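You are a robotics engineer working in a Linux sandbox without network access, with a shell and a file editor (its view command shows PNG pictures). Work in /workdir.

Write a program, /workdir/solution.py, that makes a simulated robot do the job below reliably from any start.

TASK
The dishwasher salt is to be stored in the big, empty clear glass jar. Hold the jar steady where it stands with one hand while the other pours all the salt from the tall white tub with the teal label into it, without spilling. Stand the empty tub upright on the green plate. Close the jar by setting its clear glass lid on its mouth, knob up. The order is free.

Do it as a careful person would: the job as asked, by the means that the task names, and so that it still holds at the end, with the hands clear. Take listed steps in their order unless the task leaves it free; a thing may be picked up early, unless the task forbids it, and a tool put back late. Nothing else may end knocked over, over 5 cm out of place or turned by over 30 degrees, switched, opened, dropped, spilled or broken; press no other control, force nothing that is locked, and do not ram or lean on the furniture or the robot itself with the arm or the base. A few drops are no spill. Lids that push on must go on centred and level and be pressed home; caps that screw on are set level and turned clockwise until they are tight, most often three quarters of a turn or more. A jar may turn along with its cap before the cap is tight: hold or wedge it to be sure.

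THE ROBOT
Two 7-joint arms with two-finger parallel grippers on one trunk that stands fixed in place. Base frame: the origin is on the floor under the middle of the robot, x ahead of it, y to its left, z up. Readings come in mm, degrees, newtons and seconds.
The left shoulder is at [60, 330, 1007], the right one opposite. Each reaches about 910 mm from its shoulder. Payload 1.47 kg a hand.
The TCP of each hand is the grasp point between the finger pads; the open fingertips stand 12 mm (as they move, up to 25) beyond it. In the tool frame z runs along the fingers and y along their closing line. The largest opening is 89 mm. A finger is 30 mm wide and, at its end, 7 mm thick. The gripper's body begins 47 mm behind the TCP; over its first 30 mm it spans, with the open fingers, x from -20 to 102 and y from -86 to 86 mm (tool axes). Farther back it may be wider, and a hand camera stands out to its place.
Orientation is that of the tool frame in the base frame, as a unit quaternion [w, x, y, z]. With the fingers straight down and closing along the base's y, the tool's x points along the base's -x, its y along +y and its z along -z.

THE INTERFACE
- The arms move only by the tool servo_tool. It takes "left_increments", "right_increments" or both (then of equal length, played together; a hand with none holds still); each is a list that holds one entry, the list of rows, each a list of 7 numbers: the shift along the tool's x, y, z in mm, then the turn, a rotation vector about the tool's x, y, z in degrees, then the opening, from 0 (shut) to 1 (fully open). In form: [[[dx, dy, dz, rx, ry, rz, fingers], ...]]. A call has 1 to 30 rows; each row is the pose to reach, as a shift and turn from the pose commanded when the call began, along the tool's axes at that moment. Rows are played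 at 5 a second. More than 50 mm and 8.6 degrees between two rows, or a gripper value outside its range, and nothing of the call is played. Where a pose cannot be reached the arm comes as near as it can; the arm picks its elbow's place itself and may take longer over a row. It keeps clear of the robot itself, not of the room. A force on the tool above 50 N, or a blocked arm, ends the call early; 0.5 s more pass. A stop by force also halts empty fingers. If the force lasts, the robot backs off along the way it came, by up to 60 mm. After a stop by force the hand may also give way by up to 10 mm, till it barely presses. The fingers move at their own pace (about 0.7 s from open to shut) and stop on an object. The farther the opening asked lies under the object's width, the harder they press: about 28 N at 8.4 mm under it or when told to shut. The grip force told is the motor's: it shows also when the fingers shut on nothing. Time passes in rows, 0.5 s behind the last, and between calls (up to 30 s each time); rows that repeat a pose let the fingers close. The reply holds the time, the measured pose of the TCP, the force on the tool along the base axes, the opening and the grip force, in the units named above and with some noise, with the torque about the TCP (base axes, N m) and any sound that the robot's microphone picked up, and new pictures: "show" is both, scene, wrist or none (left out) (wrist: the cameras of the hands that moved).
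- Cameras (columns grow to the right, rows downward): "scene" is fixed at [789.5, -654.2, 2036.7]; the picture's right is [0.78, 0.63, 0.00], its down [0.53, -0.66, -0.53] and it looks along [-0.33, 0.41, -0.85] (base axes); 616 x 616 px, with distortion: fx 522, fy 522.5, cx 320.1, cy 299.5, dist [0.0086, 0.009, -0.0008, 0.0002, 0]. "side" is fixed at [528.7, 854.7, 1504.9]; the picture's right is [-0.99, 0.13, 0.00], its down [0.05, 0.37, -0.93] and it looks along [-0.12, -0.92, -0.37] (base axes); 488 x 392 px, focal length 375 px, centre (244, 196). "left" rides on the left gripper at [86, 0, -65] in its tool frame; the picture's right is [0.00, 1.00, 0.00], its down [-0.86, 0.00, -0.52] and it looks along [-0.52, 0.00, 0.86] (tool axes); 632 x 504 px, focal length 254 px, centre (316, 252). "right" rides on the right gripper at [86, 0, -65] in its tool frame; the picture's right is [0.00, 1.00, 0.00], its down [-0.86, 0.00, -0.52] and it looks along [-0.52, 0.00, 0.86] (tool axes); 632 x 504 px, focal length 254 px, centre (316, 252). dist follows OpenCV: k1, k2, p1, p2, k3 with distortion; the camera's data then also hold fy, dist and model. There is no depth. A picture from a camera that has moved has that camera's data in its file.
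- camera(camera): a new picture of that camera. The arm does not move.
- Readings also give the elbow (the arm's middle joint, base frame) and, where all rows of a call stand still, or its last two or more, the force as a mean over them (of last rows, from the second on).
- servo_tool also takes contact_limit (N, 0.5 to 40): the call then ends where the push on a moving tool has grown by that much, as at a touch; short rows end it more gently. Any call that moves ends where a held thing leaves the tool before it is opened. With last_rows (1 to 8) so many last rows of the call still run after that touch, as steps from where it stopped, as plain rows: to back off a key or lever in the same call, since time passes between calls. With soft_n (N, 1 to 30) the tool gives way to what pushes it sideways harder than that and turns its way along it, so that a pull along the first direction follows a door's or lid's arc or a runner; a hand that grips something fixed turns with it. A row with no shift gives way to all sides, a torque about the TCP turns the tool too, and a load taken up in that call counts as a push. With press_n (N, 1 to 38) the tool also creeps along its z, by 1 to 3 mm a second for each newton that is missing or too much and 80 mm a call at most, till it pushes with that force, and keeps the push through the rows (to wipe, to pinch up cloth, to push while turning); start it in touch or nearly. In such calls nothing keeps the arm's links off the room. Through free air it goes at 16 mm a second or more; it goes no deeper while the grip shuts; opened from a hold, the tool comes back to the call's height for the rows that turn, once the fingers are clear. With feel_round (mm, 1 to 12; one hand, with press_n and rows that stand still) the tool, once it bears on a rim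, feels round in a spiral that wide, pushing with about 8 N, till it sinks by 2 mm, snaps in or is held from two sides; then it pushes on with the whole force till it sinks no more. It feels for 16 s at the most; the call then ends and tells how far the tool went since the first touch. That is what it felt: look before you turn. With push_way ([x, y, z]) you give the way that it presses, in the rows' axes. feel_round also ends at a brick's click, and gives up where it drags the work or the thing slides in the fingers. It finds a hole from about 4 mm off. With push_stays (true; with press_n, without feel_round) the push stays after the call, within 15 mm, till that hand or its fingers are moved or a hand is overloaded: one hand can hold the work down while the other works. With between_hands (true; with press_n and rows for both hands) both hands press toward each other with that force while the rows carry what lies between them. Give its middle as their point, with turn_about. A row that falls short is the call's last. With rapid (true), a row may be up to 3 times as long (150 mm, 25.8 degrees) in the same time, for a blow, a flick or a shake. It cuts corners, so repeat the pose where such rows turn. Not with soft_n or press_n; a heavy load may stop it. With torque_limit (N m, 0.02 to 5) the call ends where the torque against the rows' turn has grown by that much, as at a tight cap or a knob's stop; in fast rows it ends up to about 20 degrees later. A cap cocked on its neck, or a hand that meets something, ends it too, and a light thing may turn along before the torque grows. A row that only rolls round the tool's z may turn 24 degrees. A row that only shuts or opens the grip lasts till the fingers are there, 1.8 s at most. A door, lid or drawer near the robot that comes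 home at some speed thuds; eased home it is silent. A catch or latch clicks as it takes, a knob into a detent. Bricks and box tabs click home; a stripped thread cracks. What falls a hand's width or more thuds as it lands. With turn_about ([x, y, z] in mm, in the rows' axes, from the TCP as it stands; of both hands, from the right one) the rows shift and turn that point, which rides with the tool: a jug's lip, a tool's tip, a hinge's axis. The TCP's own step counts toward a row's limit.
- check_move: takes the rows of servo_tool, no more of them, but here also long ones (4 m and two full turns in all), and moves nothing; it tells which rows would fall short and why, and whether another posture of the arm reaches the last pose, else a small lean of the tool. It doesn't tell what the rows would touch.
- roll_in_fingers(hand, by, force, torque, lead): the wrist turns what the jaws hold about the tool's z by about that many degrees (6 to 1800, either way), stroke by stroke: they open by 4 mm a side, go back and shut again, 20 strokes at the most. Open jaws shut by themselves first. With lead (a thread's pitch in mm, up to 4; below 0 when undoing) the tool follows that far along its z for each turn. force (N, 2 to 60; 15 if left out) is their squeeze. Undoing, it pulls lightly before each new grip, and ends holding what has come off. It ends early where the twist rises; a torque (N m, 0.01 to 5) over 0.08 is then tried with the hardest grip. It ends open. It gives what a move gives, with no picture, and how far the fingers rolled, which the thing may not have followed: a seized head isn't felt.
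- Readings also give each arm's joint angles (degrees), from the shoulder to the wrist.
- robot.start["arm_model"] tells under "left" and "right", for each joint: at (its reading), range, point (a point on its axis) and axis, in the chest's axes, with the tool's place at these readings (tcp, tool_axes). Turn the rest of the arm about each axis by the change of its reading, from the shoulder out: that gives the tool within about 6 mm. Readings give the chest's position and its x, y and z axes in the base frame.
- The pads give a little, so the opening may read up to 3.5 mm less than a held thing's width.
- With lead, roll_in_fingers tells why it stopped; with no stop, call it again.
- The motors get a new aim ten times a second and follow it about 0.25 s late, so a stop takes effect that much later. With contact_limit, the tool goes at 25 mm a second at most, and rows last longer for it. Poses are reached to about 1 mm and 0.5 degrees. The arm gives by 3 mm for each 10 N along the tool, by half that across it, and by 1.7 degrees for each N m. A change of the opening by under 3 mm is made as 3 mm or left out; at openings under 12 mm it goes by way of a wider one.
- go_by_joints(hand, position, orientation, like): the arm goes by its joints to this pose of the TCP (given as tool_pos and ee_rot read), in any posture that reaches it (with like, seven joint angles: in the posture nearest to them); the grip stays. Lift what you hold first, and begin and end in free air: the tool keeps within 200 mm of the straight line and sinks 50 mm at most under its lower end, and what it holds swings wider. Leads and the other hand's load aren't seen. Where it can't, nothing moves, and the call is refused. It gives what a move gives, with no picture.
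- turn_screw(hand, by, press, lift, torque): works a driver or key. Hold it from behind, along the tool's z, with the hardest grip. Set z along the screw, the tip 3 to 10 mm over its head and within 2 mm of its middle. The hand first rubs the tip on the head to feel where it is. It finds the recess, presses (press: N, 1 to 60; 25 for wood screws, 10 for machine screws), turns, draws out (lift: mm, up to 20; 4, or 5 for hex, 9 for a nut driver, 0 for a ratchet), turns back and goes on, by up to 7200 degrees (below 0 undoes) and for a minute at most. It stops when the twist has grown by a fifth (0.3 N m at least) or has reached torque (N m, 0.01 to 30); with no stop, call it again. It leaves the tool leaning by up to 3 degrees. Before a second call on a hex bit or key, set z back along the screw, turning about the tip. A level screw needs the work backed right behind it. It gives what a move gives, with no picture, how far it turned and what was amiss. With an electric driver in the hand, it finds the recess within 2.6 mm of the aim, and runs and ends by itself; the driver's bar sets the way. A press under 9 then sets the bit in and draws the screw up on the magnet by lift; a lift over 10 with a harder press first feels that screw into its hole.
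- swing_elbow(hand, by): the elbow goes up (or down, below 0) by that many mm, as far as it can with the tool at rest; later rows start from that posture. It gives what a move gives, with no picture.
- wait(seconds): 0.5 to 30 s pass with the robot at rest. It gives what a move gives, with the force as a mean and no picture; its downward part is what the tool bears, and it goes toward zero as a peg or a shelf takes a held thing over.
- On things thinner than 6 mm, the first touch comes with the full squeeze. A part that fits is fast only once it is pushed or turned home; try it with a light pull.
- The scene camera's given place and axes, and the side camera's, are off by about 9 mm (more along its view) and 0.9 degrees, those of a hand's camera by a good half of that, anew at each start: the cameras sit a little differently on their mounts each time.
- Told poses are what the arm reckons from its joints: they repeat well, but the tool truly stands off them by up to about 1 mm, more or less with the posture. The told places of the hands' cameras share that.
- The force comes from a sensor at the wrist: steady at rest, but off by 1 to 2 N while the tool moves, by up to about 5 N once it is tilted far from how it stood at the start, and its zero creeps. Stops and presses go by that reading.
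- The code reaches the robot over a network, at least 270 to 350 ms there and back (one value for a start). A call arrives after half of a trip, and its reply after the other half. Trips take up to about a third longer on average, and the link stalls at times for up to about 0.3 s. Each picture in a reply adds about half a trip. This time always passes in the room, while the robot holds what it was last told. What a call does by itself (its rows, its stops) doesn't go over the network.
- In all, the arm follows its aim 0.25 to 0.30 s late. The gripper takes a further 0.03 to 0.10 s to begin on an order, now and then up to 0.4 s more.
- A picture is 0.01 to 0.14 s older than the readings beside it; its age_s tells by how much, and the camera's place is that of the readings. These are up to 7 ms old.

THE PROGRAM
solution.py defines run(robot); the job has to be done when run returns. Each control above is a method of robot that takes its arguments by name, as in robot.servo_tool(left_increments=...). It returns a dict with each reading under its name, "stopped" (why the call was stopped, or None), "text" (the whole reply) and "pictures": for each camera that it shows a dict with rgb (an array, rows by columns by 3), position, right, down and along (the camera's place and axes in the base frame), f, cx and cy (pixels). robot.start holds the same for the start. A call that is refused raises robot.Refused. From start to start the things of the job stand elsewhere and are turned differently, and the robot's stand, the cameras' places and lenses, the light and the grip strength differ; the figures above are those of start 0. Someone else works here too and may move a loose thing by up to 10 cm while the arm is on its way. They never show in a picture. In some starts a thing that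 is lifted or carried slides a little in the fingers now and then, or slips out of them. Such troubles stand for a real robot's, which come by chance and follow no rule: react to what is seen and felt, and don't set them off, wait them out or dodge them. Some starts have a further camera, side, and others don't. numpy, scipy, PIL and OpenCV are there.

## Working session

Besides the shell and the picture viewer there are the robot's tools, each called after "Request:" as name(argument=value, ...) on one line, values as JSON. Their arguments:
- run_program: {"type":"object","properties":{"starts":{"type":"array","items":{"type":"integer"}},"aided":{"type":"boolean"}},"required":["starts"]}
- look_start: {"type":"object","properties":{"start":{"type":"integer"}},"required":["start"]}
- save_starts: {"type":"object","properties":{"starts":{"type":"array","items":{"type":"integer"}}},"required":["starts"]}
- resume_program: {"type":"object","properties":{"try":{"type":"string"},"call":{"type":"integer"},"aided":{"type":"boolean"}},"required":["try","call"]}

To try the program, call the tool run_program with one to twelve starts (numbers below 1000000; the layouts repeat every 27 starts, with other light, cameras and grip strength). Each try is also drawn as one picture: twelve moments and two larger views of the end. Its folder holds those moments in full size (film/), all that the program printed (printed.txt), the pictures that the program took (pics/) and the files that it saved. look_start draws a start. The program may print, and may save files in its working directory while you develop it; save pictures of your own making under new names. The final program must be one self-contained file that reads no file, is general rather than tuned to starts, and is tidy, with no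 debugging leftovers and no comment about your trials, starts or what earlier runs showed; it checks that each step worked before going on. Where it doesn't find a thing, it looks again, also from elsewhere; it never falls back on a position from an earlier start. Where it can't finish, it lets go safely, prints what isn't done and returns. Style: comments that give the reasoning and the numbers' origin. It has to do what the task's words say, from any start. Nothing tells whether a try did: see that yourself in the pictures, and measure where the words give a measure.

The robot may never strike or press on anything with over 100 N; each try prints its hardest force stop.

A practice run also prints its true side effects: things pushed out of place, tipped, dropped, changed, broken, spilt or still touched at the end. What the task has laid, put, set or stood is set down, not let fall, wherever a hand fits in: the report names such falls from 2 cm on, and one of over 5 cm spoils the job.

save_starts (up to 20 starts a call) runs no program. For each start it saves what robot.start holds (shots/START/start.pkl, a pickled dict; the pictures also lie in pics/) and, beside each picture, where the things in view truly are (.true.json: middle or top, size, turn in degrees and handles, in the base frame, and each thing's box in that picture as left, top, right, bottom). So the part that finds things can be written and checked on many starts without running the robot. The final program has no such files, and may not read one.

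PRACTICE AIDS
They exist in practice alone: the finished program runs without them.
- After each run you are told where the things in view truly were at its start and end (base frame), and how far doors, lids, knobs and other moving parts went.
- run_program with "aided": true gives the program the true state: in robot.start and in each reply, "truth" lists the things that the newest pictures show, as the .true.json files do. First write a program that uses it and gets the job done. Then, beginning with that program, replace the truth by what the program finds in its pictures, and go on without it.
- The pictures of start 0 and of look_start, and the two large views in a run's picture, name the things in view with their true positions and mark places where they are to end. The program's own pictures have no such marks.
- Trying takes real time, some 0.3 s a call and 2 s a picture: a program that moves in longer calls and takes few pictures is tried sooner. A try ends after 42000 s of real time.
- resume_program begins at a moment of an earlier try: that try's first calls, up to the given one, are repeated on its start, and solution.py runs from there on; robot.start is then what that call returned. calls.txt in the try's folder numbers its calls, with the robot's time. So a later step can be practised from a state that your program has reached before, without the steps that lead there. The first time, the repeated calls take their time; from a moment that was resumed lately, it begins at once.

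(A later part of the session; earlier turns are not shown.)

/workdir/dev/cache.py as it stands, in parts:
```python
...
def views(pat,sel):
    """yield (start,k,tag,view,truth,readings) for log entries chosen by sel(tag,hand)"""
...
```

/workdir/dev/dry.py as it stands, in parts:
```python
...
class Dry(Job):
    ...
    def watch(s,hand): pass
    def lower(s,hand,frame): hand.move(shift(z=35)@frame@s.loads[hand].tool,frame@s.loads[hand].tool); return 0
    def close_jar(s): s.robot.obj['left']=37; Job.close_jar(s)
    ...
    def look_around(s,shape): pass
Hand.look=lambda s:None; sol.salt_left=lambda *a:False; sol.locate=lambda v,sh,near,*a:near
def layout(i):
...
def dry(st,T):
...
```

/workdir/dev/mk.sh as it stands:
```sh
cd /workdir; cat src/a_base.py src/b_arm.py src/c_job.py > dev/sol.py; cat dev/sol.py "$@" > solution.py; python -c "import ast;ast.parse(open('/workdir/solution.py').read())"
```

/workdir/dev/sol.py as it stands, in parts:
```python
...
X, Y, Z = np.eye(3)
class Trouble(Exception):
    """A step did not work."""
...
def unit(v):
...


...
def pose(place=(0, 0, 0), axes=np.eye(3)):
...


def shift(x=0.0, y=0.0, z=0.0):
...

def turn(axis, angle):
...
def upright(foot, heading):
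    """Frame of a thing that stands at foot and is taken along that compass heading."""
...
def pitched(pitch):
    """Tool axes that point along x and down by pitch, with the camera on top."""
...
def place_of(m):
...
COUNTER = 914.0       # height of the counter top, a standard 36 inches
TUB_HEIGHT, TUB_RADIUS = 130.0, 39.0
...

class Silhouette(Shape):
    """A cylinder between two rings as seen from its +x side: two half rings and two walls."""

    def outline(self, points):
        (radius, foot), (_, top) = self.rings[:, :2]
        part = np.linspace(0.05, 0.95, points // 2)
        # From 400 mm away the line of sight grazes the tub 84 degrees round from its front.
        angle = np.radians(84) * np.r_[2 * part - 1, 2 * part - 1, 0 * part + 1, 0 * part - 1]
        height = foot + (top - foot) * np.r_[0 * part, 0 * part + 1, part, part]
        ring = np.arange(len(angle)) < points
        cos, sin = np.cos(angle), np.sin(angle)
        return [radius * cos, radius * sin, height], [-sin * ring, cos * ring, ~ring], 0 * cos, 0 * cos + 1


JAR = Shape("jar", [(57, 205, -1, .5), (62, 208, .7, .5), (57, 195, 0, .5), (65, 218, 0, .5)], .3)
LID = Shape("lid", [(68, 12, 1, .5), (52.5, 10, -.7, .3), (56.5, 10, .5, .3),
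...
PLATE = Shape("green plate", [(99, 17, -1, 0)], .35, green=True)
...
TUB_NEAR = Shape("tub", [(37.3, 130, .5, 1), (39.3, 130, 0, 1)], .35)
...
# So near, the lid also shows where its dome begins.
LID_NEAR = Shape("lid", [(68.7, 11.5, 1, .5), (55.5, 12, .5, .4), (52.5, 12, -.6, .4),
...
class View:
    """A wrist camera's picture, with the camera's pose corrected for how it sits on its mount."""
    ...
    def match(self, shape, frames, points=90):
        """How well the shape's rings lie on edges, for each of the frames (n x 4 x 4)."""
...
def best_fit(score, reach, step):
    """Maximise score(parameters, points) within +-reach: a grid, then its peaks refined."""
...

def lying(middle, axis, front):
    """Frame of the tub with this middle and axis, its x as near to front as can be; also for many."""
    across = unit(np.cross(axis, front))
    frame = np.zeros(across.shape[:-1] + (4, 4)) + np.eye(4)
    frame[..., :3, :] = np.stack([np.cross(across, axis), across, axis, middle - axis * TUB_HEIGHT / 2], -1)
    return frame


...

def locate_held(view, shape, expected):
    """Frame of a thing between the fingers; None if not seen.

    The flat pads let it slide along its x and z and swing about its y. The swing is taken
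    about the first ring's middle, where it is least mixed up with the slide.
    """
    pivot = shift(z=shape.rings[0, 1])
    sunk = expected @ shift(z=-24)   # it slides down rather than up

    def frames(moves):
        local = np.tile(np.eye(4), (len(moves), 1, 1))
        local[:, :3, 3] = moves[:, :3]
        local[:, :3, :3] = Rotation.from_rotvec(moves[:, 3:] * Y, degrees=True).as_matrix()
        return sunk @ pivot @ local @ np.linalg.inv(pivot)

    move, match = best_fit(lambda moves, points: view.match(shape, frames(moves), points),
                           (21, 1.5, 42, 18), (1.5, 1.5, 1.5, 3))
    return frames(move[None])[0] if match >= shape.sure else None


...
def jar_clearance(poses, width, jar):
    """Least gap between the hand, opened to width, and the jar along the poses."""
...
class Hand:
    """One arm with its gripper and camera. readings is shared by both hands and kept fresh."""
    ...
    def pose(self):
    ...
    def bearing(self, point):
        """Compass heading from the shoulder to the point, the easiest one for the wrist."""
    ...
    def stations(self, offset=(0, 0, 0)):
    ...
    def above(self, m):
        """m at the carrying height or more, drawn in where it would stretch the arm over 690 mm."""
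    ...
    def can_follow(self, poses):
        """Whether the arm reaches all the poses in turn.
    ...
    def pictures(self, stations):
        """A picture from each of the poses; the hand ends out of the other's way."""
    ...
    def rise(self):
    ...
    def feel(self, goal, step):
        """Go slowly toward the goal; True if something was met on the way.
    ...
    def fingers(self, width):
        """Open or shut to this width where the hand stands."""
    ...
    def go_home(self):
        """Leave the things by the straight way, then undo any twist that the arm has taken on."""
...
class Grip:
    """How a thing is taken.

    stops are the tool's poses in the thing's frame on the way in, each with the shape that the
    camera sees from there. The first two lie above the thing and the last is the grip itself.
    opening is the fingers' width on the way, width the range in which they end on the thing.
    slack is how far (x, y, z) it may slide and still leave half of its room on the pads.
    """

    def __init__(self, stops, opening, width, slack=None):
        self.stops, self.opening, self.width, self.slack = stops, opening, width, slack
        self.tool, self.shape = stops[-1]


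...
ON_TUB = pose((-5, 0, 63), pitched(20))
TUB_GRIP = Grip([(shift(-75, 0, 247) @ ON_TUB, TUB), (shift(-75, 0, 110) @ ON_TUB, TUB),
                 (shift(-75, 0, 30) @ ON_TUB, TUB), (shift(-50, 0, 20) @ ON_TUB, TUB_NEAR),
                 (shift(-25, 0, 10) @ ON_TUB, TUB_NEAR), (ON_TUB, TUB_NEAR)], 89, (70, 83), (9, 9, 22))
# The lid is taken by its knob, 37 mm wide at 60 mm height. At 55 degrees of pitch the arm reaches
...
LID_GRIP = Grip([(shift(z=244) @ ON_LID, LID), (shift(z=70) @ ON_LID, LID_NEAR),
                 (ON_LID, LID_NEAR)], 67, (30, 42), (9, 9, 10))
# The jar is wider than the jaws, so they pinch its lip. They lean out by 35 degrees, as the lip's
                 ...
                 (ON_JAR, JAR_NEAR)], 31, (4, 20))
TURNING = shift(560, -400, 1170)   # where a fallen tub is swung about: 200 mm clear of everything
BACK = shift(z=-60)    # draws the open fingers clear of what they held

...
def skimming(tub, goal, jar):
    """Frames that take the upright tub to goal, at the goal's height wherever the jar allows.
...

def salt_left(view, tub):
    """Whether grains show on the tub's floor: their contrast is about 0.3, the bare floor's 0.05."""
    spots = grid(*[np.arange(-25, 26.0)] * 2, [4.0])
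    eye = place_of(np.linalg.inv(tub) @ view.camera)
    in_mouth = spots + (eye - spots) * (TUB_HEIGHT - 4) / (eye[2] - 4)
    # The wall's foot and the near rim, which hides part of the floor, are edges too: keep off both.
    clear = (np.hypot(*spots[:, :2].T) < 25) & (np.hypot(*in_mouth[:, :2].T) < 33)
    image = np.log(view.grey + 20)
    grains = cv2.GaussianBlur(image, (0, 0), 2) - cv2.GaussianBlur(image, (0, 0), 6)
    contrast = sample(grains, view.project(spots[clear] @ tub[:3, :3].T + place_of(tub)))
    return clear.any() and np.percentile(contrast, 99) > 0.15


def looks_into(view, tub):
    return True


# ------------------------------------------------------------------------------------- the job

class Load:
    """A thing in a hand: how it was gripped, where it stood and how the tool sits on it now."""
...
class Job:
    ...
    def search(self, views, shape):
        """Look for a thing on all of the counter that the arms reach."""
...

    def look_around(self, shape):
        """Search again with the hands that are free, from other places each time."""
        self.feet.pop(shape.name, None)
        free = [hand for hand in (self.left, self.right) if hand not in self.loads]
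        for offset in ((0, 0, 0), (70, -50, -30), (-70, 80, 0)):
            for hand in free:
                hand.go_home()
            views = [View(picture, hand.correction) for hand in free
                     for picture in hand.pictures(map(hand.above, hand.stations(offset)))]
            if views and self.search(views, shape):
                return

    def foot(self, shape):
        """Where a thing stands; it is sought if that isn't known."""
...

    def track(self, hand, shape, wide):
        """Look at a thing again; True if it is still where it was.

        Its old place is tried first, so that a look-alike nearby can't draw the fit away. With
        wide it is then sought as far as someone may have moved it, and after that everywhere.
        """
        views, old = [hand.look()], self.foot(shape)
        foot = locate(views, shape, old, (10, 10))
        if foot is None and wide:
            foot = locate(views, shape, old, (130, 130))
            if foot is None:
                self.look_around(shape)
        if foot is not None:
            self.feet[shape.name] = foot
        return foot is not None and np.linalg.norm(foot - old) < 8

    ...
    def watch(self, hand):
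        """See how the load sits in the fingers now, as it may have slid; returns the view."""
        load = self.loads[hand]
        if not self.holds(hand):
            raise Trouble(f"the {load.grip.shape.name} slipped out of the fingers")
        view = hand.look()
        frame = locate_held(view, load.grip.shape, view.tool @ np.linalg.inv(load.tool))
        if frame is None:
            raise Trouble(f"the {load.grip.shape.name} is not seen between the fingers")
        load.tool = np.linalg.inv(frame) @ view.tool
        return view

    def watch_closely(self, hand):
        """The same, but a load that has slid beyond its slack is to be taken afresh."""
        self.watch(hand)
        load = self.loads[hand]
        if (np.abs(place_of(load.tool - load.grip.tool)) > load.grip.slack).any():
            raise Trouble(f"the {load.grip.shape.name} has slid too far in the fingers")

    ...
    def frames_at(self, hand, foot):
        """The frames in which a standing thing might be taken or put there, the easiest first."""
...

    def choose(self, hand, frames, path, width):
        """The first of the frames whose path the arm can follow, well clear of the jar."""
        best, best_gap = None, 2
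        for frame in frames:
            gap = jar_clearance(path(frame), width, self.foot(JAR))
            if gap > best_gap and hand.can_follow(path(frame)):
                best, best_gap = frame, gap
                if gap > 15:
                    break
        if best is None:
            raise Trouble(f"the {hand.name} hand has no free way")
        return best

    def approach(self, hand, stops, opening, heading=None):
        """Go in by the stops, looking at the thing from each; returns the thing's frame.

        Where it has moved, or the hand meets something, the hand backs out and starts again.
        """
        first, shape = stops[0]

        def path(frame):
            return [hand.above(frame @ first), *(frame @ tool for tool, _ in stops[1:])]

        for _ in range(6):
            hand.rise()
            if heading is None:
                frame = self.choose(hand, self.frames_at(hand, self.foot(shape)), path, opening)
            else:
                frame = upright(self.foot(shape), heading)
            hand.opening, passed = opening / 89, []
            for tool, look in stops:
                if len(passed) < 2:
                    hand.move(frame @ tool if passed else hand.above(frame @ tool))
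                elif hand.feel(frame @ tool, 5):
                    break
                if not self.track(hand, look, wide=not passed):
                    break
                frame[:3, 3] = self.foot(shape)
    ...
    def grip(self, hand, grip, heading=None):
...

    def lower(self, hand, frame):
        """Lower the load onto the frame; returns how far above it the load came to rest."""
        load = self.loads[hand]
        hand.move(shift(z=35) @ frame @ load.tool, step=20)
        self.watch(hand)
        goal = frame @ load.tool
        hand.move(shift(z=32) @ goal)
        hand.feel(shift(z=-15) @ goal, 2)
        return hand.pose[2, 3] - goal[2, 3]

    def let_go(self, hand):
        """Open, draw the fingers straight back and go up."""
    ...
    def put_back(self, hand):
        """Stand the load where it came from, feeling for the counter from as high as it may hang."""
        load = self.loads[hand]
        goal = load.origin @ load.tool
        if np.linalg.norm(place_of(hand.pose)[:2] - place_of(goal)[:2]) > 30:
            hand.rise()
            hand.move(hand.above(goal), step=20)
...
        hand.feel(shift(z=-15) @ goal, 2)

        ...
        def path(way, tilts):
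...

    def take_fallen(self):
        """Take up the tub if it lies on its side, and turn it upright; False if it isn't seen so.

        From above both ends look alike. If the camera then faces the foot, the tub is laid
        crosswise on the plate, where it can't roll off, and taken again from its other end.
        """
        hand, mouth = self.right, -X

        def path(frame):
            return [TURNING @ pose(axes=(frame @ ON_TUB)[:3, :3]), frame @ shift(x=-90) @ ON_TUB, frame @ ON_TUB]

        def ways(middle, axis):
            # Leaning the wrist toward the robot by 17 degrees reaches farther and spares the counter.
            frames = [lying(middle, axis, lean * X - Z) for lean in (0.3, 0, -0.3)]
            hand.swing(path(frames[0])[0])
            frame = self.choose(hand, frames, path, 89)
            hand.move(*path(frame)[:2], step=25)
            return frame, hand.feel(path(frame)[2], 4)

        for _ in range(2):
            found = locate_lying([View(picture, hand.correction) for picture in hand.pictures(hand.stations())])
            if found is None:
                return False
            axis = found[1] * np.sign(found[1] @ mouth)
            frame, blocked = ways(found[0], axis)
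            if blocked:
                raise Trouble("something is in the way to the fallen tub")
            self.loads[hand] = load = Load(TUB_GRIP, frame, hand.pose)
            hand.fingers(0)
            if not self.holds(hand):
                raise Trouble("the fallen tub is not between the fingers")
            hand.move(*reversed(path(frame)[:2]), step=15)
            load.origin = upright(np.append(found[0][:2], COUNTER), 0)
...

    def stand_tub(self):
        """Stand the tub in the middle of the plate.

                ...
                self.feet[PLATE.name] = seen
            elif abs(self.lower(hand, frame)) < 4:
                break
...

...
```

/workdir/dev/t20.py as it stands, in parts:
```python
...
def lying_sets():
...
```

View /workdir/v/a.png

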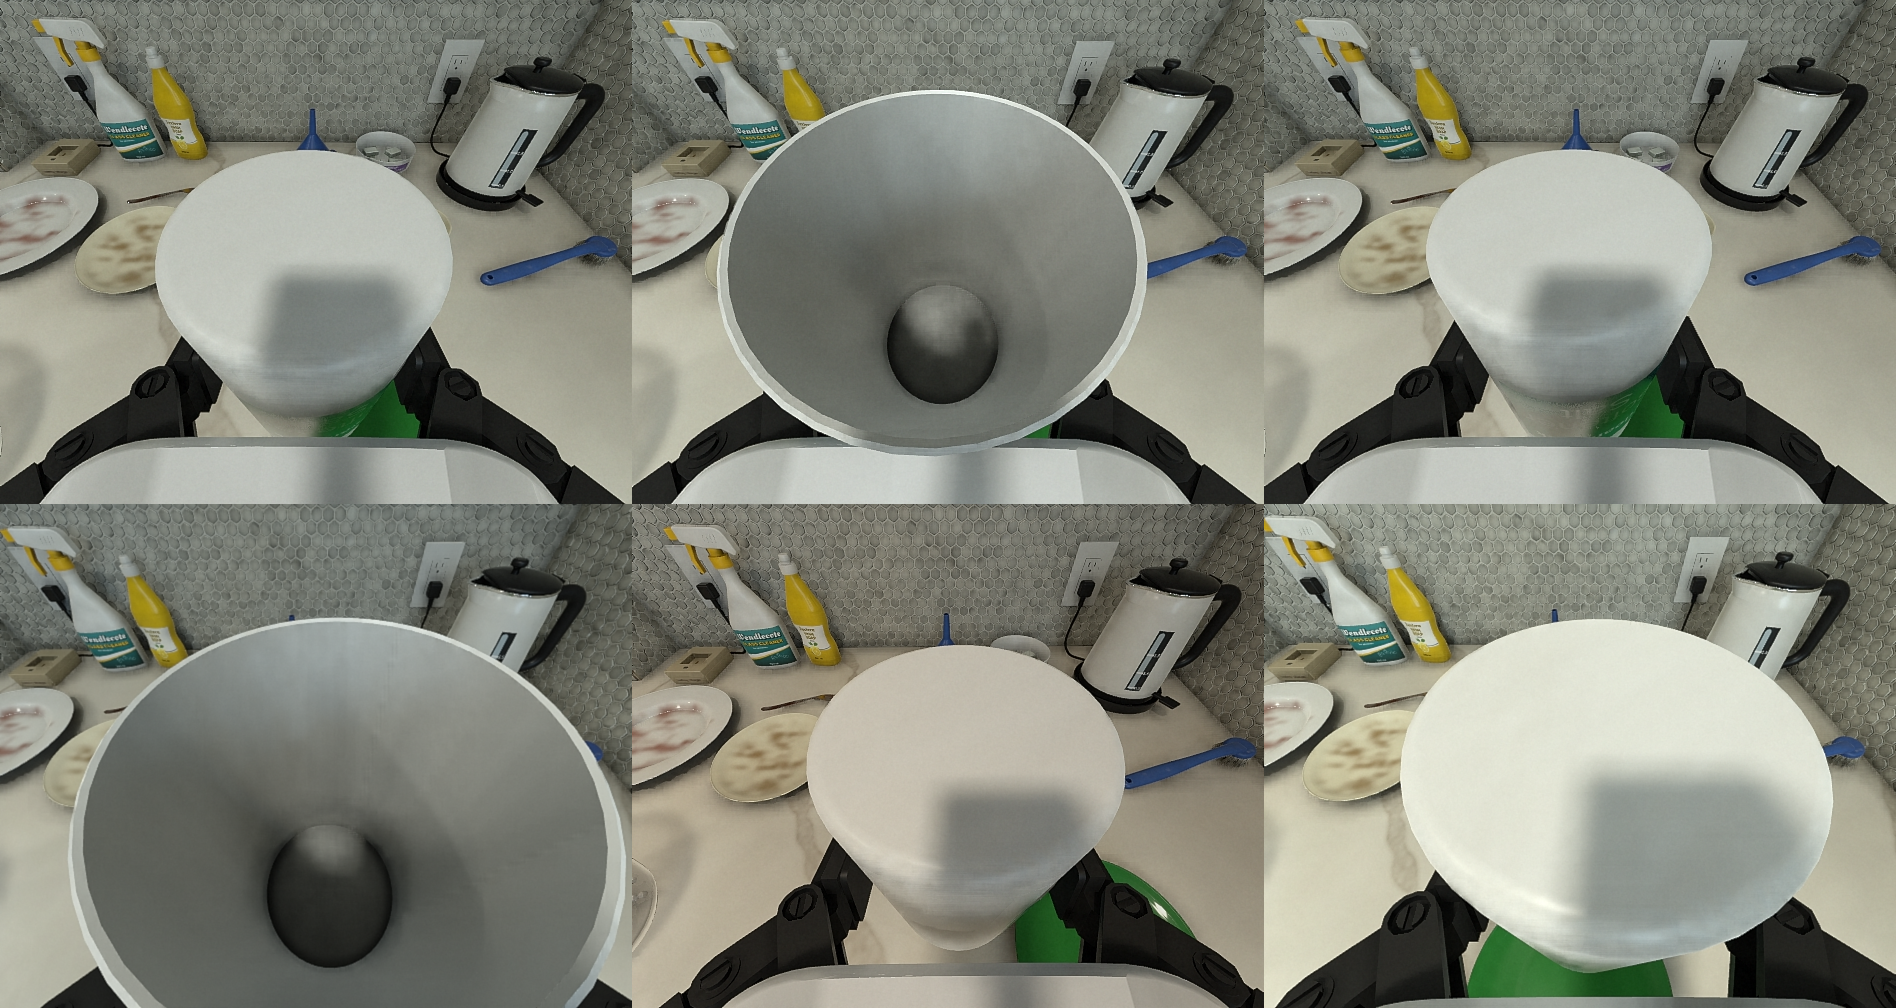

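```bash
cd /workdir/dev; cat > t22.py <<'E'
from t20 import *
import re
from scipy.optimize import minimize
class Sil(Shape):
    def outline(self, points):
        (r0, foot), (r1, top) = self.rings[:, :2]
        part = np.linspace(0.05, 0.95, points // 2)
        angle = np.radians(84) * np.r_[2 * part - 1, 2 * part - 1, 0 * part + 1, 0 * part - 1]
        up=np.r_[0 * part, 0 * part + 1, part, part]; radius=r0+(r1-r0)*up
        ring = np.arange(len(angle)) < points
        cos, sin = np.cos(angle), np.sin(angle)
        return [radius * cos, radius * sin, foot+(top-foot)*up], [-sin * ring, cos * ring, ~ring], 0 * cos, 0 * cos + 1
def sets():
    known={'016_start3':196,'018_start13':204,'015_15':-7}
    for r,V,T in lying_sets(): yield r,(V[3:6] if r!='015_15' else V[1:4]),np.array(T['centre']),known[r]
    for d in sorted(glob.glob('/workdir/runs/020_*')):
        name=os.path.basename(d); V=[(v,T) for s,k,tag,v,T,r in views(name,lambda t,h:'pictures<take_fallen' in t)]
        mouth=None; i=0; seen=set()
        for l in open(d+'/out.txt'):
            if l.startswith('LAY'): mouth=float(l.split()[-1])
            if l.startswith('FOUND'):
                m=re.search(r'\), (-?\d+)\)',l)
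                if m:
                    a=float(m.group(1)); a=a if np.cos(np.radians(a-mouth))>0 else a+180
                    c=[T[NAMES['tub']]['centre'] for v,T in V[i:i+3] if NAMES['tub'] in T][0]
                    if (round(c[0]/15),round(c[1]/15)) not in seen: yield name,[v for v,_ in V[i:i+3]],np.array(c),a
                    seen.add((round(c[0]/15),round(c[1]/15))); last=a
                i+=3
            if l.startswith('INTO False'): mouth=90 if np.sin(np.radians(last))>0 else -90
def fit(V,c,a,shape,z=None):
    def score(m,points):
        h=np.radians(a+m[:,2]); ax=np.stack([np.cos(h),np.sin(h),0*h],-1); mid=c+m*(1,1,0)
        if z: mid[:,2]=z
        return np.mean([v.match(shape,lying(mid,ax,place_of(v.camera)-mid),points) for v in V],0)
    return best_fit(score,(6,6,6),(3,3,3))
if __name__=='__main__':
    S=list(sets()); pickle.dump(S,open('ly.pkl','wb'))
    for r0,z0,r1,z1 in ((38.5,1,38.5,130),(37,1,39,130),(36,1,39,130),(35,1,39,130),(34,1,39,130),(35,1,38,130),(35,1,40,130),(35,3,39,130),(35,0,39,130)):
        sh=Sil('t',[(r0,z0,0,1),(r1,z1,0,1)],0)
        g=np.array([(fit(V,c,a,sh,953)[1],fit(V,c,a+180,sh,953)[1]) for n,V,c,a in S])
        print(r0,z0,r1,z1,g[:,0].mean().round(3),g[:,0].min().round(2),(g[:,0]-g[:,1]).round(2))
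    print([(n,c.tolist(),a) for n,V,c,a in S])
E
python t22.py
```

```text
38.5 1 38.5 130 0.667 0.5 [ 0.  0.  0. -0.  0.  0.  0.  0.  0. -0. -0. -0.  0.  0.  0. -0.]
37 1 39 130 0.702 0.57 [0.06 0.03 0.06 0.06 0.   0.11 0.14 0.01 0.18 0.03 0.02 0.09 0.11 0.12 0.1  0.13]
36 1 39 130 0.703 0.54 [0.09 0.05 0.04 0.08 0.02 0.13 0.1  0.02 0.17 0.06 0.06 0.13 0.17 0.17 0.1  0.15]
35 1 39 130 0.69 0.52 [0.09 0.09 0.02 0.07 0.05 0.1  0.16 0.02 0.14 0.09 0.08 0.15 0.17 0.18 0.09 0.16]
34 1 39 130 0.678 0.51 [0.07 0.12 0.03 0.12 0.07 0.13 0.21 0.03 0.13 0.1  0.08 0.13 0.12 0.11 0.07 0.16]
35 1 38 130 0.679 0.49 [ 0.05  0.08 -0.01  0.07  0.03  0.08  0.16  0.01  0.07  0.05  0.06  0.11  0.13  0.15  0.02  0.13]
35 1 40 130 0.695 0.55 [0.14 0.1  0.06 0.07 0.05 0.15 0.17 0.07 0.17 0.09 0.08 0.15 0.18 0.17 0.13 0.19]
35 3 39 130 0.668 0.54 [0.16 0.14 0.06 0.1  0.04 0.08 0.11 0.01 0.11 0.07 0.06 0.15 0.   0.05 0.04 0.15]
35 0 39 130 0.695 0.53 [0.06 0.07 0.03 0.04 0.06 0.13 0.17 0.03 0.13 0.1  0.09 0.15 0.23 0.21 0.11 0.15]
[('016_start3', [460.0, -197.0, 953.0], 196), ('018_start13', [444.0, -259.0, 952.0], 204), ('015_15', [762.0, -253.0, 953.0], -7), ('020_start54', [665.0, -316.0, 952.0], 274.0), ('020_start54', [543.0, -481.0, 960.0], -94.0), ('020_start54', [598.0, -253.0, 952.0], 73.0), ('020_start54', [543.0, -472.0, 958.0], 91.0), ('020_start55', [579.0, -596.0, 953.0], 266.0), ('020_start56', [581.0, -342.0, 953.0], -58.0), ('020_start56', [531.0, -565.0, 959.0], 269.0), ('020_start56', [533.0, -564.0, 958.0], 269.0), ('020_start57', [561.0, -570.0, 953.0], 69.0), ('020_start57', [501.0, -385.0, 959.0], 90.0), ('020_start57', [505.0, -384.0, 958.0], 90.0), ('020_start58', [628.0, -119.0, 953.0], -92.0), ('020_start59', [597.0, -525.0, 952.0], 95.0)]
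```

```bash
cd /workdir; python - <<'E'
def rep(a,b):
    global s
    assert s.count(a)==1,(s.count(a),a); s=s.replace(a,b)
def between(a,b,new):
    global s
    i=s.index(a); j=s.index(b,i); s=s[:i]+new+s[j:]
p='src/a_base.py'; s=open(p).read()
between('class Silhouette','JAR = Shape','''class Silhouette(Shape):
    """The body between two rings as seen from its +x side: two half rings and two walls."""

    def outline(self, points):
        part = np.linspace(0.05, 0.95, points // 2)
        ones = np.ones_like(part)
        # From 400 mm away the line of sight grazes the tub 84 degrees round from its front.
        angle = np.radians(84) * np.r_[2 * part - 1, 2 * part - 1, ones, -ones]
        up = np.r_[0 * ones, ones, part, part][:, None]
        radius, height, step, edge = ((1 - up) * self.rings[0] + up * self.rings[1]).T
        cos, sin, wall = np.cos(angle), np.sin(angle), np.arange(len(angle)) >= points
        return [radius * cos, radius * sin, height], np.where(wall, Z[:, None], [-sin, cos, 0 * cos]), step, edge


''')
rep('''TUB_SIDE = Silhouette("tub", [(38.5, 1, 0, 1), (38.5, 130, 0, 1)], .46)
''','''# On its side the tub shows by its taper which end is the mouth.
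TUB_SIDE = Silhouette("tub", [(35, 1, 0, 1), (40, 130, 0, 1)], .47)
''')
between('def lying(','def locate_held','''def lying(middle, heading, front):
    """Frame of the tub on its side, its mouth toward heading and its x near front; also for many."""
    axis = np.stack([np.cos(np.radians(heading)), np.sin(np.radians(heading)), 0 * heading], -1)
    across = unit(np.cross(axis, front))
    frame = np.zeros(across.shape[:-1] + (4, 4)) + np.eye(4)
    frame[..., :3, :] = np.stack([np.cross(across, axis), across, axis, middle - axis * TUB_HEIGHT / 2], -1)
    return frame


def locate_lying(views):
    """Middle and heading of the tub on its side, where the right hand reaches; None if not seen."""
    near = np.array([600, -275, COUNTER + TUB_RADIUS])

    def score(moves, points):
        middles = near + moves * (1, 1, 0)
        return np.mean([view.match(TUB_SIDE, lying(middles, moves[:, 2], place_of(view.camera) - middles), points)
                        for view in views], axis=0)

    move, match = best_fit(score, (200, 400, 180), (5, 5, 6))
    return (near + move * (1, 1, 0), move[2]) if match >= TUB_SIDE.sure else None


''')
rep('''def locate_held(view, shape, expected):
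    """Frame of a thing between the fingers; None if not seen.

    The flat pads let it slide along its x and z and swing about its y. The swing is taken
    about the first ring's middle, where it is least mixed up with the slide.
    """''','''def locate_held(view, shape, expected, room):
    """Frame of a thing between the fingers; None if not seen.

    The flat pads let it slide along its x and z and swing about its y. The swing is taken
    about the first ring's middle, where it is least mixed up with the slide. It is sought no
    lower than the room that it has on the pads, since the jar under the lid looks much like it.
    """''')
rep("sunk = expected @ shift(z=-24)   # it slides down rather than up","sunk = expected @ shift(z=-room / 3)   # it slides down rather than up")
rep("(21, 1.5, 42, 18)","(21, 1.5, room * 2 / 3, 18)")
open(p,'w').write(s)

p='src/c_job.py'; s=open(p).read()
between('def looks_into','# ------------------------------------------------------------------------------------- the job','')
rep('''    slack is how far (x, y, z) it may slide and still leave half of its room on the pads.
    """

    def __init__(self, stops, opening, width, slack=None):
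        self.stops, self.opening, self.width, self.slack = stops, opening, width, slack
''','''    room is how far the thing can slide down before it leaves the pads.
    """

    def __init__(self, stops, opening, width, room=None):
        self.stops, self.opening, self.width, self.room = stops, opening, width, room
''')
rep("(70, 83), (9, 9, 22))","(70, 83), 67)")
rep("(30, 42), (9, 9, 10))","(30, 42), 27)")
rep('''TURNING = shift(560, -400, 1170)   # where a fallen tub is swung about: 200 mm clear of everything
''','')
rep('''def salt_left(view, tub):''','''def ways_down(middle, heading):
    """Paths to the usual grip on the tub that lies on its side, the easiest first.

    The hand begins as it holds a standing tub, high and far from the jar, points down and turns
    either way round. A lean of 17 degrees about the tub lets it reach farther.
    """
    spot = shift(560, -400, 1170)
    for angle in sorted((heading % 360, heading % 360 - 360), key=abs):
        for lean in (0.3, 0, -0.3):
            tub = lying(middle, angle, lean * X - Z)
            yield [spot @ pose(axes=ON_TUB[:3, :3]),
                   *(spot @ turn(Z, part * angle) @ pose(axes=pitched(90)) for part in (0, 0.5, 1)),
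                   tub @ shift(x=-90) @ ON_TUB, tub @ ON_TUB]


def salt_left(view, tub):''')
rep("view.tool @ np.linalg.inv(load.tool))\n        if frame","view.tool @ np.linalg.inv(load.tool), load.grip.room)\n        if frame")
rep('''        """The same, but a load that has slid beyond its slack is to be taken afresh."""''','''        """The same, but a load is to be taken afresh once it has used a third of its room.

        Sideways that is 9 mm, as the pads are 30 mm wide.
        """''')
rep("> load.grip.slack).any()","> (9, 9, load.grip.room / 3)).any()")
between('    def choose(','    def approach(','''    def choose(self, hand, paths, width):
        """The first of the paths that the arm can follow well clear of the jar, else the clearest."""
        best, best_gap = None, 2
        for path in paths:
            gap = jar_clearance(path, width, self.foot(JAR))
            if gap > best_gap and hand.can_follow(path):
                best, best_gap = path, gap
                if gap > 15:
                    break
        if best is None:
            raise Trouble(f"the {hand.name} hand has no free way")
        return best

''')
between('        first, shape = stops[0]','            hand.opening, passed','''        first, shape = stops[0]
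        for _ in range(6):
            hand.rise()
            if heading is None:
                paths = [[hand.above(frame @ first), *(frame @ tool for tool, _ in stops[1:])]
                         for frame in self.frames_at(hand, self.foot(shape))]
                frame = self.choose(hand, paths, opening)[-1] @ np.linalg.inv(stops[-1][0])
            else:
                frame = upright(self.foot(shape), heading)
''')
between('    def lower(','        self.watch(hand)\n        goal','''    def lower(self, hand, frame, hover):
        """Lower the load onto the frame, after a last look at it from hover mm above.

        Returns how far above the frame it came to rest.
        """
        load = self.loads[hand]
        hand.move(shift(z=hover) @ frame @ load.tool, step=20)
''')
rep('''        hand.move(shift(z=min(80, hand.pose[2, 3] - goal[2, 3])) @ goal, step=20)
        hand.feel(shift(z=-15) @ goal, 2)''','''        hand.move(shift(z=min(load.grip.room + 15, hand.pose[2, 3] - goal[2, 3])) @ goal, step=20)
        hand.feel(shift(z=-load.grip.room / 2) @ goal, 2)''')
between('    def take_fallen','    def stand_tub','''    def take_fallen(self):
        """Take up the tub if it lies on its side, and turn it upright; False if it isn't seen so."""
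        hand = self.right
        found = locate_lying([View(picture, hand.correction) for picture in hand.pictures(hand.stations())])
        if found is None:
            return False
        *way, tool = self.choose(hand, ways_down(*found), 89)
        hand.move(*way, step=25)
        hand.feel(tool, 4)
        self.loads[hand] = load = Load(TUB_GRIP, tool @ np.linalg.inv(ON_TUB), hand.pose)
        hand.fingers(0)
        self.watch(hand)
        hand.move(*reversed(way), step=15)
        load.origin = upright(found[0] - TUB_RADIUS * Z, 0)
        self.watch(hand)
        return True

    def carry_tub(self, well):
        """Bring the tub over the well as low as the arm can, so that a slip is a short fall.

        Returns the frame in which it will stand.
        """
        hand, tool = self.right, self.loads[self.right].tool
        paths = ([*(skimming(hand.pose @ np.linalg.inv(tool), shift(z=height) @ frame, self.foot(JAR)) @ tool),
                  frame @ tool, frame @ tool @ BACK]
                 for height in (35, 120, 240) for frame in self.frames_at(hand, well))
        *way, standing, _ = self.choose(hand, paths, 89)
        hand.move(*way, step=25)
        return standing @ np.linalg.inv(tool)

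''')
rep("abs(self.lower(hand, frame))","abs(self.lower(hand, frame, 35))")
rep('''        self.watch(hand)
        for _ in range(2):
            height = self.lower(hand, seat)
''','''        for _ in range(2):
            height = self.lower(hand, seat, 60)
''')
open(p,'w').write(s)
p='dev/dry.py'; s=open(p).read()
between('    def choose','    def look_around','''    def choose(s,hand,paths,width):
        p=Job.choose(s,hand,paths,width); f=p[-1]; s.info.append((round(np.degrees(np.arctan2(f[1,2],f[0,2]))-hand.bearing(place_of(f))),round(p[max(0,len(p)-3)][2,3]-914),round(jar_clearance(p,width,s.foot(JAR))))); return p
''')
rep("def lower(s,hand,frame)","def lower(s,hand,frame,hover)")
rep("    def track(s","    def take_fallen(s): return False\n    def track(s")
rep("Hand.look=lambda s:None;","Hand.look=lambda s:None; Hand.picture=lambda s:None;")
open(p,'w').write(s)
E
cat > dev/x8.py <<'E'

# ---- development only: lay the empty tub down, then let the job recover it
_carry=Job.carry_tub; _state={'n':0}
def _lay(self,well):
    hand=self.right
    if _state['n']>=LAYS: return _carry(self,well)
    _state['n']+=1; rng=np.random.default_rng(int(abs(hand.pose[0,3]*1000+self.foot(JAR)[1]*77)))
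    hand.move(shift(560,-400,1200)@pose(axes=ON_TUB[:3,:3]))
    if self.left in self.loads: self.let_go(self.left)
    self.left.go_home(); tool=self.loads[hand].tool
    while True:
        a=rng.uniform(0,360); c=np.array([rng.uniform(470,700),rng.uniform(-620,0),953.])
        if np.linalg.norm((c-self.foot(JAR))[:2])<200 or np.linalg.norm((c-self.foot(PLATE))[:2])<160: continue
        try: *way,t=self.choose(hand,ways_down(c,a),89); break
        except Trouble: print('NOWAY',c.round(),round(a))
    print('LAY',c.round(),round(a)); f=t@np.linalg.inv(ON_TUB)
    hand.move(*way,step=20); hand.feel(shift(z=-6)@f@tool,4); self.let_go(hand)
    raise Trouble('laid down')
Job.carry_tub=_lay
_lying=locate_lying
def locate_lying(views):
    r=_lying(views); print('FOUND',r and (r[0].round(),round(r[1]%360))); return r
LAYS=3
E
sh dev/mk.sh dev/x8.py dev/hook.py; cd dev; python dry.py plain | cut -c70-; python - <<'E'
from t22 import *
import time
S=pickle.load(open('ly.pkl','rb'))
import sol
for n,V,c,a in S:
    t=time.process_time(); r=locate_lying(V); print(n,c,a%360,r and (r[0].round(),round(r[1]%360)),round(time.process_time()-t,1))
E
```

```text
ne [(30, 83, 93), (34, 104, 43), (0, 311, 107)]
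one [(-15, 83, 31), (-34, 104, 39), (0, 311, 91)]
one [(15, 83, 33), (-17, 104, 41), (0, 311, 70)]
ne [(-15, 83, 23), (-51, 104, 40), (0, 311, 79)]
one [(-30, 83, 67), (-34, 104, 39), (0, 311, 79)]
one [(0, 83, 30), (0, 104, 41), (0, 311, 119)]
one [(0, 83, 43), (-17, 104, 40), (0, 311, 47)]
one [(-30, 83, 78), (-17, 104, 41), (0, 311, 123)]
one [(0, 83, 53), (0, 104, 43), (0, 311, 83)]
one [(0, 83, 27), (0, 104, 42), (0, 311, 83)]
None [(-45, 83, 70), (-34, 104, 39), (0, 311, 38)]
None [(-15, 83, 72), (0, 104, 42), (0, 311, 68)]
None [(0, 83, 71), (0, 104, 43), (0, 311, 52)]
None [(0, 83, 70), (-34, 104, 39), (0, 311, 54)]
None [(0, 83, 93), (-17, 104, 41), (0, 311, 41)]
one [(0, 83, 43), (0, 104, 41), (0, 311, 68)]
None [(-30, 83, 20), (-34, 104, 37), (0, 311, 74)]
None [(-45, 83, 19), (-34, 104, 38), (0, 311, 69)]
None [(0, 83, 41), (-34, 104, 45), (0, 311, 130)]
None [(0, 83, 113), (-34, 104, 41), (0, 311, 19)]
None [(0, 83, 125), (-34, 104, 38), (0, 311, 96)]
None [(-45, 83, 54), (-34, 104, 39), (0, 311, 79)]
None [(-30, 83, 37), (-34, 104, 39), (0, 311, 95)]
None [(0, 83, 49), (-34, 104, 38), (0, 311, 66)]
None [(0, 83, 44), (0, 104, 43), (0, 311, 85)]
None [(-30, 83, 60), (34, 104, 46), (0, 311, 51)]
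None [(0, 83, 56), (0, 104, 41), (0, 311, 78)]
016_start3 [ 460. -197.  953.] 196 (array([ 460., -196.,  953.]), 195) 4.9
018_start13 [ 444. -259.  952.] 204 (array([ 444., -259.,  953.]), 206) 4.5
015_15 [ 762. -253.  953.] 353 (array([ 761., -253.,  953.]), 351) 5.2
020_start54 [ 665. -316.  952.] 274.0 (array([ 665., -316.,  953.]), 275) 5.5
020_start54 [ 543. -481.  960.] 266.0 (array([ 544., -458.,  953.]), 86) 5.2
020_start54 [ 598. -253.  952.] 73.0 (array([ 598., -253.,  953.]), 73) 4.7
020_start54 [ 543. -472.  958.] 91.0 (array([ 541., -475.,  953.]), 90) 4.6
020_start55 [ 579. -596.  953.] 266.0 (array([ 577., -592.,  953.]), 268) 4.7
020_start56 [ 581. -342.  953.] 302.0 (array([ 582., -340.,  953.]), 302) 4.7
020_start56 [ 531. -565.  959.] 269.0 (array([ 528., -566.,  953.]), 270) 4.7
020_start56 [ 533. -564.  958.] 269.0 (array([ 530., -565.,  953.]), 270) 4.8
020_start57 [ 561. -570.  953.] 69.0 (array([ 562., -570.,  953.]), 70) 5.3
020_start57 [ 501. -385.  959.] 90.0 (array([ 503., -388.,  953.]), 89) 5.2
020_start57 [ 505. -384.  958.] 90.0 (array([ 506., -386.,  953.]), 90) 4.8
020_start58 [ 628. -119.  953.] 268.0 (array([ 629., -121.,  953.]), 269) 4.8
020_start59 [ 597. -525.  952.] 95.0 (array([ 598., -522.,  953.]), 95) 4.7
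```

Request:
run_program(starts=[60,61,62,63,64,65], aided=true)

```text
start 60: the program ran to its end; ended at 420 s after 196 calls; force stops 0; side effects: none; picture: runs/021_start60/film.png
truly, at the start (base frame, mm): glass jar middle [591.0, 82.0, 1024.0], turned 6.0 degrees; softener salt tub middle [631.0, -106.0, 979.0], turned 82.0 degrees; side plate middle [587.0, -462.0, 924.0], turned -109.0 degrees; glass jar lid middle [599.0, 293.0, 948.0], turned 110.0 degrees
truly, at the end (base frame, mm): glass jar middle [592.0, 81.0, 1024.0], turned 7.0 degrees; softener salt tub middle [581.0, -458.0, 985.0], turned 38.0 degrees; side plate middle [587.0, -462.0, 924.0], turned -109.0 degrees; glass jar lid middle [591.0, 82.0, 1156.0], turned 77.0 degrees; mug middle [805.0, -330.0, 961.0], turned -120.0 degrees
truly, parts that move: utensil drawer slides from 0 (shut) to 420 (open) mm: 0 at the start, 0 to 0 on the way, 0 at the end; towel drawer slides from 0 (shut) to 420 (open) mm: 0 at the start, 0 to 0 on the way, 0 at the end
LAY [ 557. -288.  953.] 230
stand_tub: laid down
FOUND (array([ 555., -286.,  953.]), 231)
LAY [ 580. -270.  953.] 24
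stand_tub: laid down
FOUND (array([ 576., -261.,  953.]), 23)
LAY [ 505. -240.  953.] 77
stand_tub: laid down
FOUND (array([ 508., -239.,  953.]), 77)
lid height -1.1
Done.

start 61: the program ran to its end; ended at 351 s after 168 calls; force stops 0; side effects: salt tub tipped; picture: runs/021_start61/film.png
truly, at the start (base frame, mm): glass jar middle [609.0, -3.0, 1024.0], turned 86.0 degrees; softener salt tub middle [575.0, -268.0, 979.0], turned 160.0 degrees; side plate middle [574.0, -483.0, 924.0], turned 43.0 degrees; glass jar lid middle [585.0, 277.0, 948.0], turned -66.0 degrees
truly, at the end (base frame, mm): glass jar middle [610.0, -4.0, 1024.0], turned 88.0 degrees; softener salt tub middle [626.0, -253.0, 952.0], turned 106.0 degrees; side plate middle [574.0, -483.0, 924.0], turned 43.0 degrees; glass jar lid middle [610.0, -4.0, 1156.0], turned -90.0 degrees
truly, parts that move: towel drawer slides from 0 (shut) to 420 (open) mm: 0 at the start, 0 to 0 on the way, 0 at the end
LAY [ 568. -242.  953.] 265
stand_tub: laid down
FOUND (array([ 571., -244.,  953.]), 267)
LAY [ 624. -259.  953.] 11
stand_tub: the right hand did not get where it should: out of reach
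FOUND (array([ 625., -253.,  953.]), 10)
stand_tub: row 1 steps farther than a row can; nothing moved
stand_tub: the right hand did not get where it should: out of reach
stand_tub: the right hand did not get where it should: out of reach
stand_tub: the right hand did not get where it should: out of reach
close_jar: the right hand did not get where it should: out of reach
close_jar: the right hand did not get where it should: out of reach
lid height -0.1
Not done: standing the tub on the plate

start 62: the program ran to its end; ended at 369 s after 177 calls; force stops 0; side effects: salt tub tipped; salt tub was dropped, not set down; picture: runs/021_start62/film.png
truly, at the start (base frame, mm): glass jar middle [676.0, 84.0, 1024.0], turned 169.0 degrees; softener salt tub middle [664.0, -109.0, 979.0], turned 136.0 degrees; side plate middle [656.0, -434.0, 924.0], turned -1.0 degrees; glass jar lid middle [601.0, 299.0, 948.0], turned -171.0 degrees
truly, at the end (base frame, mm): glass jar middle [677.0, 83.0, 1024.0], turned 170.0 degrees; softener salt tub middle [398.0, -184.0, 39.0], turned -1.0 degrees; side plate middle [656.0, -434.0, 924.0], turned -1.0 degrees; glass jar lid middle [676.0, 84.0, 1156.0], turned 163.0 degrees
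truly, parts that move: utensil drawer slides from 0 (shut) to 420 (open) mm: 0 at the start, 0 to 0 on the way, 0 at the end; towel drawer slides from 0 (shut) to 420 (open) mm: 0 at the start, 0 to 0 on the way, -0 at the end
LAY [ 531. -181.  953.] 158
stand_tub: laid down
FOUND (array([ 533., -176.,  953.]), 158)
LAY [ 474. -386.  953.] 46
stand_tub: laid down
FOUND (array([558., 110., 953.]), 272)
stand_tub: the right hand has no free way
FOUND (array([558., 110., 953.]), 272)
stand_tub: the right hand has no free way
FOUND (array([558., 110., 953.]), 272)
stand_tub: the right hand has no free way
FOUND (array([558., 116., 953.]), 272)
stand_tub: the right hand has no free way
lid height -1.4
Not done: standing the tub on the plate

start 63: the program ran to its end; ended at 457 s after 201 calls; force stops 0; side effects: none; picture: runs/021_start63/film.png
truly, at the start (base frame, mm): glass jar middle [588.0, 48.0, 1024.0], turned 21.0 degrees; softener salt tub middle [672.0, -136.0, 979.0], turned -148.0 degrees; side plate middle [600.0, -515.0, 924.0], turned -10.0 degrees; glass jar lid middle [582.0, 293.0, 948.0], turned -9.0 degrees
truly, at the end (base frame, mm): glass jar middle [587.0, 48.0, 1024.0], turned 20.0 degrees; softener salt tub middle [594.0, -514.0, 985.0], turned -173.0 degrees; side plate middle [600.0, -515.0, 924.0], turned -10.0 degrees; glass jar lid middle [587.0, 48.0, 1156.0], turned -39.0 degrees
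truly, parts that move: utensil drawer slides from 0 (shut) to 420 (open) mm: 0 at the start, 0 to 0 on the way, 0 at the end; towel drawer slides from 0 (shut) to 420 (open) mm: 0 at the start, 0 to 0 on the way, 0 at the end
LAY [ 681. -260.  953.] 122
stand_tub: laid down
FOUND (array([ 674., -256.,  953.]), 122)
LAY [ 666. -317.  953.] 207
stand_tub: laid down
FOUND (array([ 658., -313.,  953.]), 207)
LAY [ 562. -262.  953.] 172
stand_tub: laid down
FOUND (array([ 557., -267.,  953.]), 171)
lid height -0.7
Done.

start 64: the program ran to its end; ended at 441 s after 212 calls; force stops 0; side effects: none; picture: runs/021_start64/film.png
truly, at the start (base frame, mm): glass jar middle [510.0, 71.0, 1024.0], turned -86.0 degrees; softener salt tub middle [491.0, -203.0, 979.0], turned -77.0 degrees; side plate middle [517.0, -474.0, 924.0], turned -65.0 degrees; glass jar lid middle [566.0, 272.0, 948.0], turned 173.0 degrees; dish cloth middle [652.0, 482.0, 927.0], its own corners [[572.0, 519.0, 915.0], [585.0, 460.0, 916.0], [719.0, 380.0, 915.0], [728.0, 589.0, 915.0]], 53% lying open
truly, at the end (base frame, mm): glass jar middle [510.0, 71.0, 1024.0], turned -86.0 degrees; softener salt tub middle [515.0, -474.0, 985.0], turned -63.0 degrees; side plate middle [517.0, -474.0, 924.0], turned -65.0 degrees; glass jar lid middle [509.0, 70.0, 1156.0], turned 149.0 degrees; mug middle [755.0, -430.0, 961.0], turned -120.0 degrees; dish cloth middle [652.0, 482.0, 927.0], its own corners [[572.0, 519.0, 915.0], [585.0, 460.0, 916.0], [719.0, 380.0, 915.0], [728.0, 589.0, 915.0]], 53% lying open
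truly, parts that move: utensil drawer slides from 0 (shut) to 420 (open) mm: 0 at the start, 0 to 0 on the way, 0 at the end; towel drawer slides from 0 (shut) to 420 (open) mm: 0 at the start, 0 to 0 on the way, 0 at the end
LAY [ 552. -164.  953.] 345
stand_tub: laid down
FOUND (array([ 556., -161.,  953.]), 345)
NOWAY [ 684. -428.  953.] 321
LAY [ 547. -226.  953.] 91
stand_tub: laid down
FOUND (array([ 543., -225.,  953.]), 91)
LAY [ 573. -202.  953.] 51
stand_tub: laid down
FOUND (array([ 572., -196.,  953.]), 51)
lid height -1.5
Done.

start 65: the program ran to its end; ended at 719 s after 428 calls; force stops 0; side effects: salt tub tipped; picture: runs/021_start65/film.png
truly, at the start (base frame, mm): glass jar middle [656.0, 69.0, 1024.0], turned -95.0 degrees; softener salt tub middle [590.0, -134.0, 979.0], turned 4.0 degrees; side plate middle [661.0, -378.0, 924.0], turned 2.0 degrees; glass jar lid middle [604.0, 278.0, 948.0], turned 177.0 degrees
truly, at the end (base frame, mm): glass jar middle [657.0, 69.0, 1024.0], turned -94.0 degrees; softener salt tub middle [200.0, -218.0, 38.0], turned -68.0 degrees; side plate middle [661.0, -378.0, 924.0], turned 2.0 degrees; glass jar lid middle [656.0, 68.0, 1156.0], turned 168.0 degrees
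truly, parts that move: utensil drawer slides from 0 (shut) to 420 (open) mm: 0 at the start, 0 to 0 on the way, 0 at the end; towel drawer slides from 0 (shut) to 420 (open) mm: 0 at the start, 0 to 0 on the way, 0 at the end; kettle switch turns from 0 (shut) to 14 (open) degrees: 0 at the start, 0 to 0 on the way, 0 at the end
LAY [ 653. -550.  953.] 126
stand_tub: laid down
FOUND (array([ 656., -548.,  953.]), 126)
LAY [ 605. -599.  953.] 166
stand_tub: laid down
FOUND (array([ 605., -597.,  953.]), 165)
LAY [ 516. -231.  953.] 242
stand_tub: laid down
FOUND None
stand_tub: the tub was not found
FOUND None
stand_tub: the tub was not found
FOUND None
stand_tub: the tub was not found
lid height -0.1
Not done: standing the tub on the plate
```

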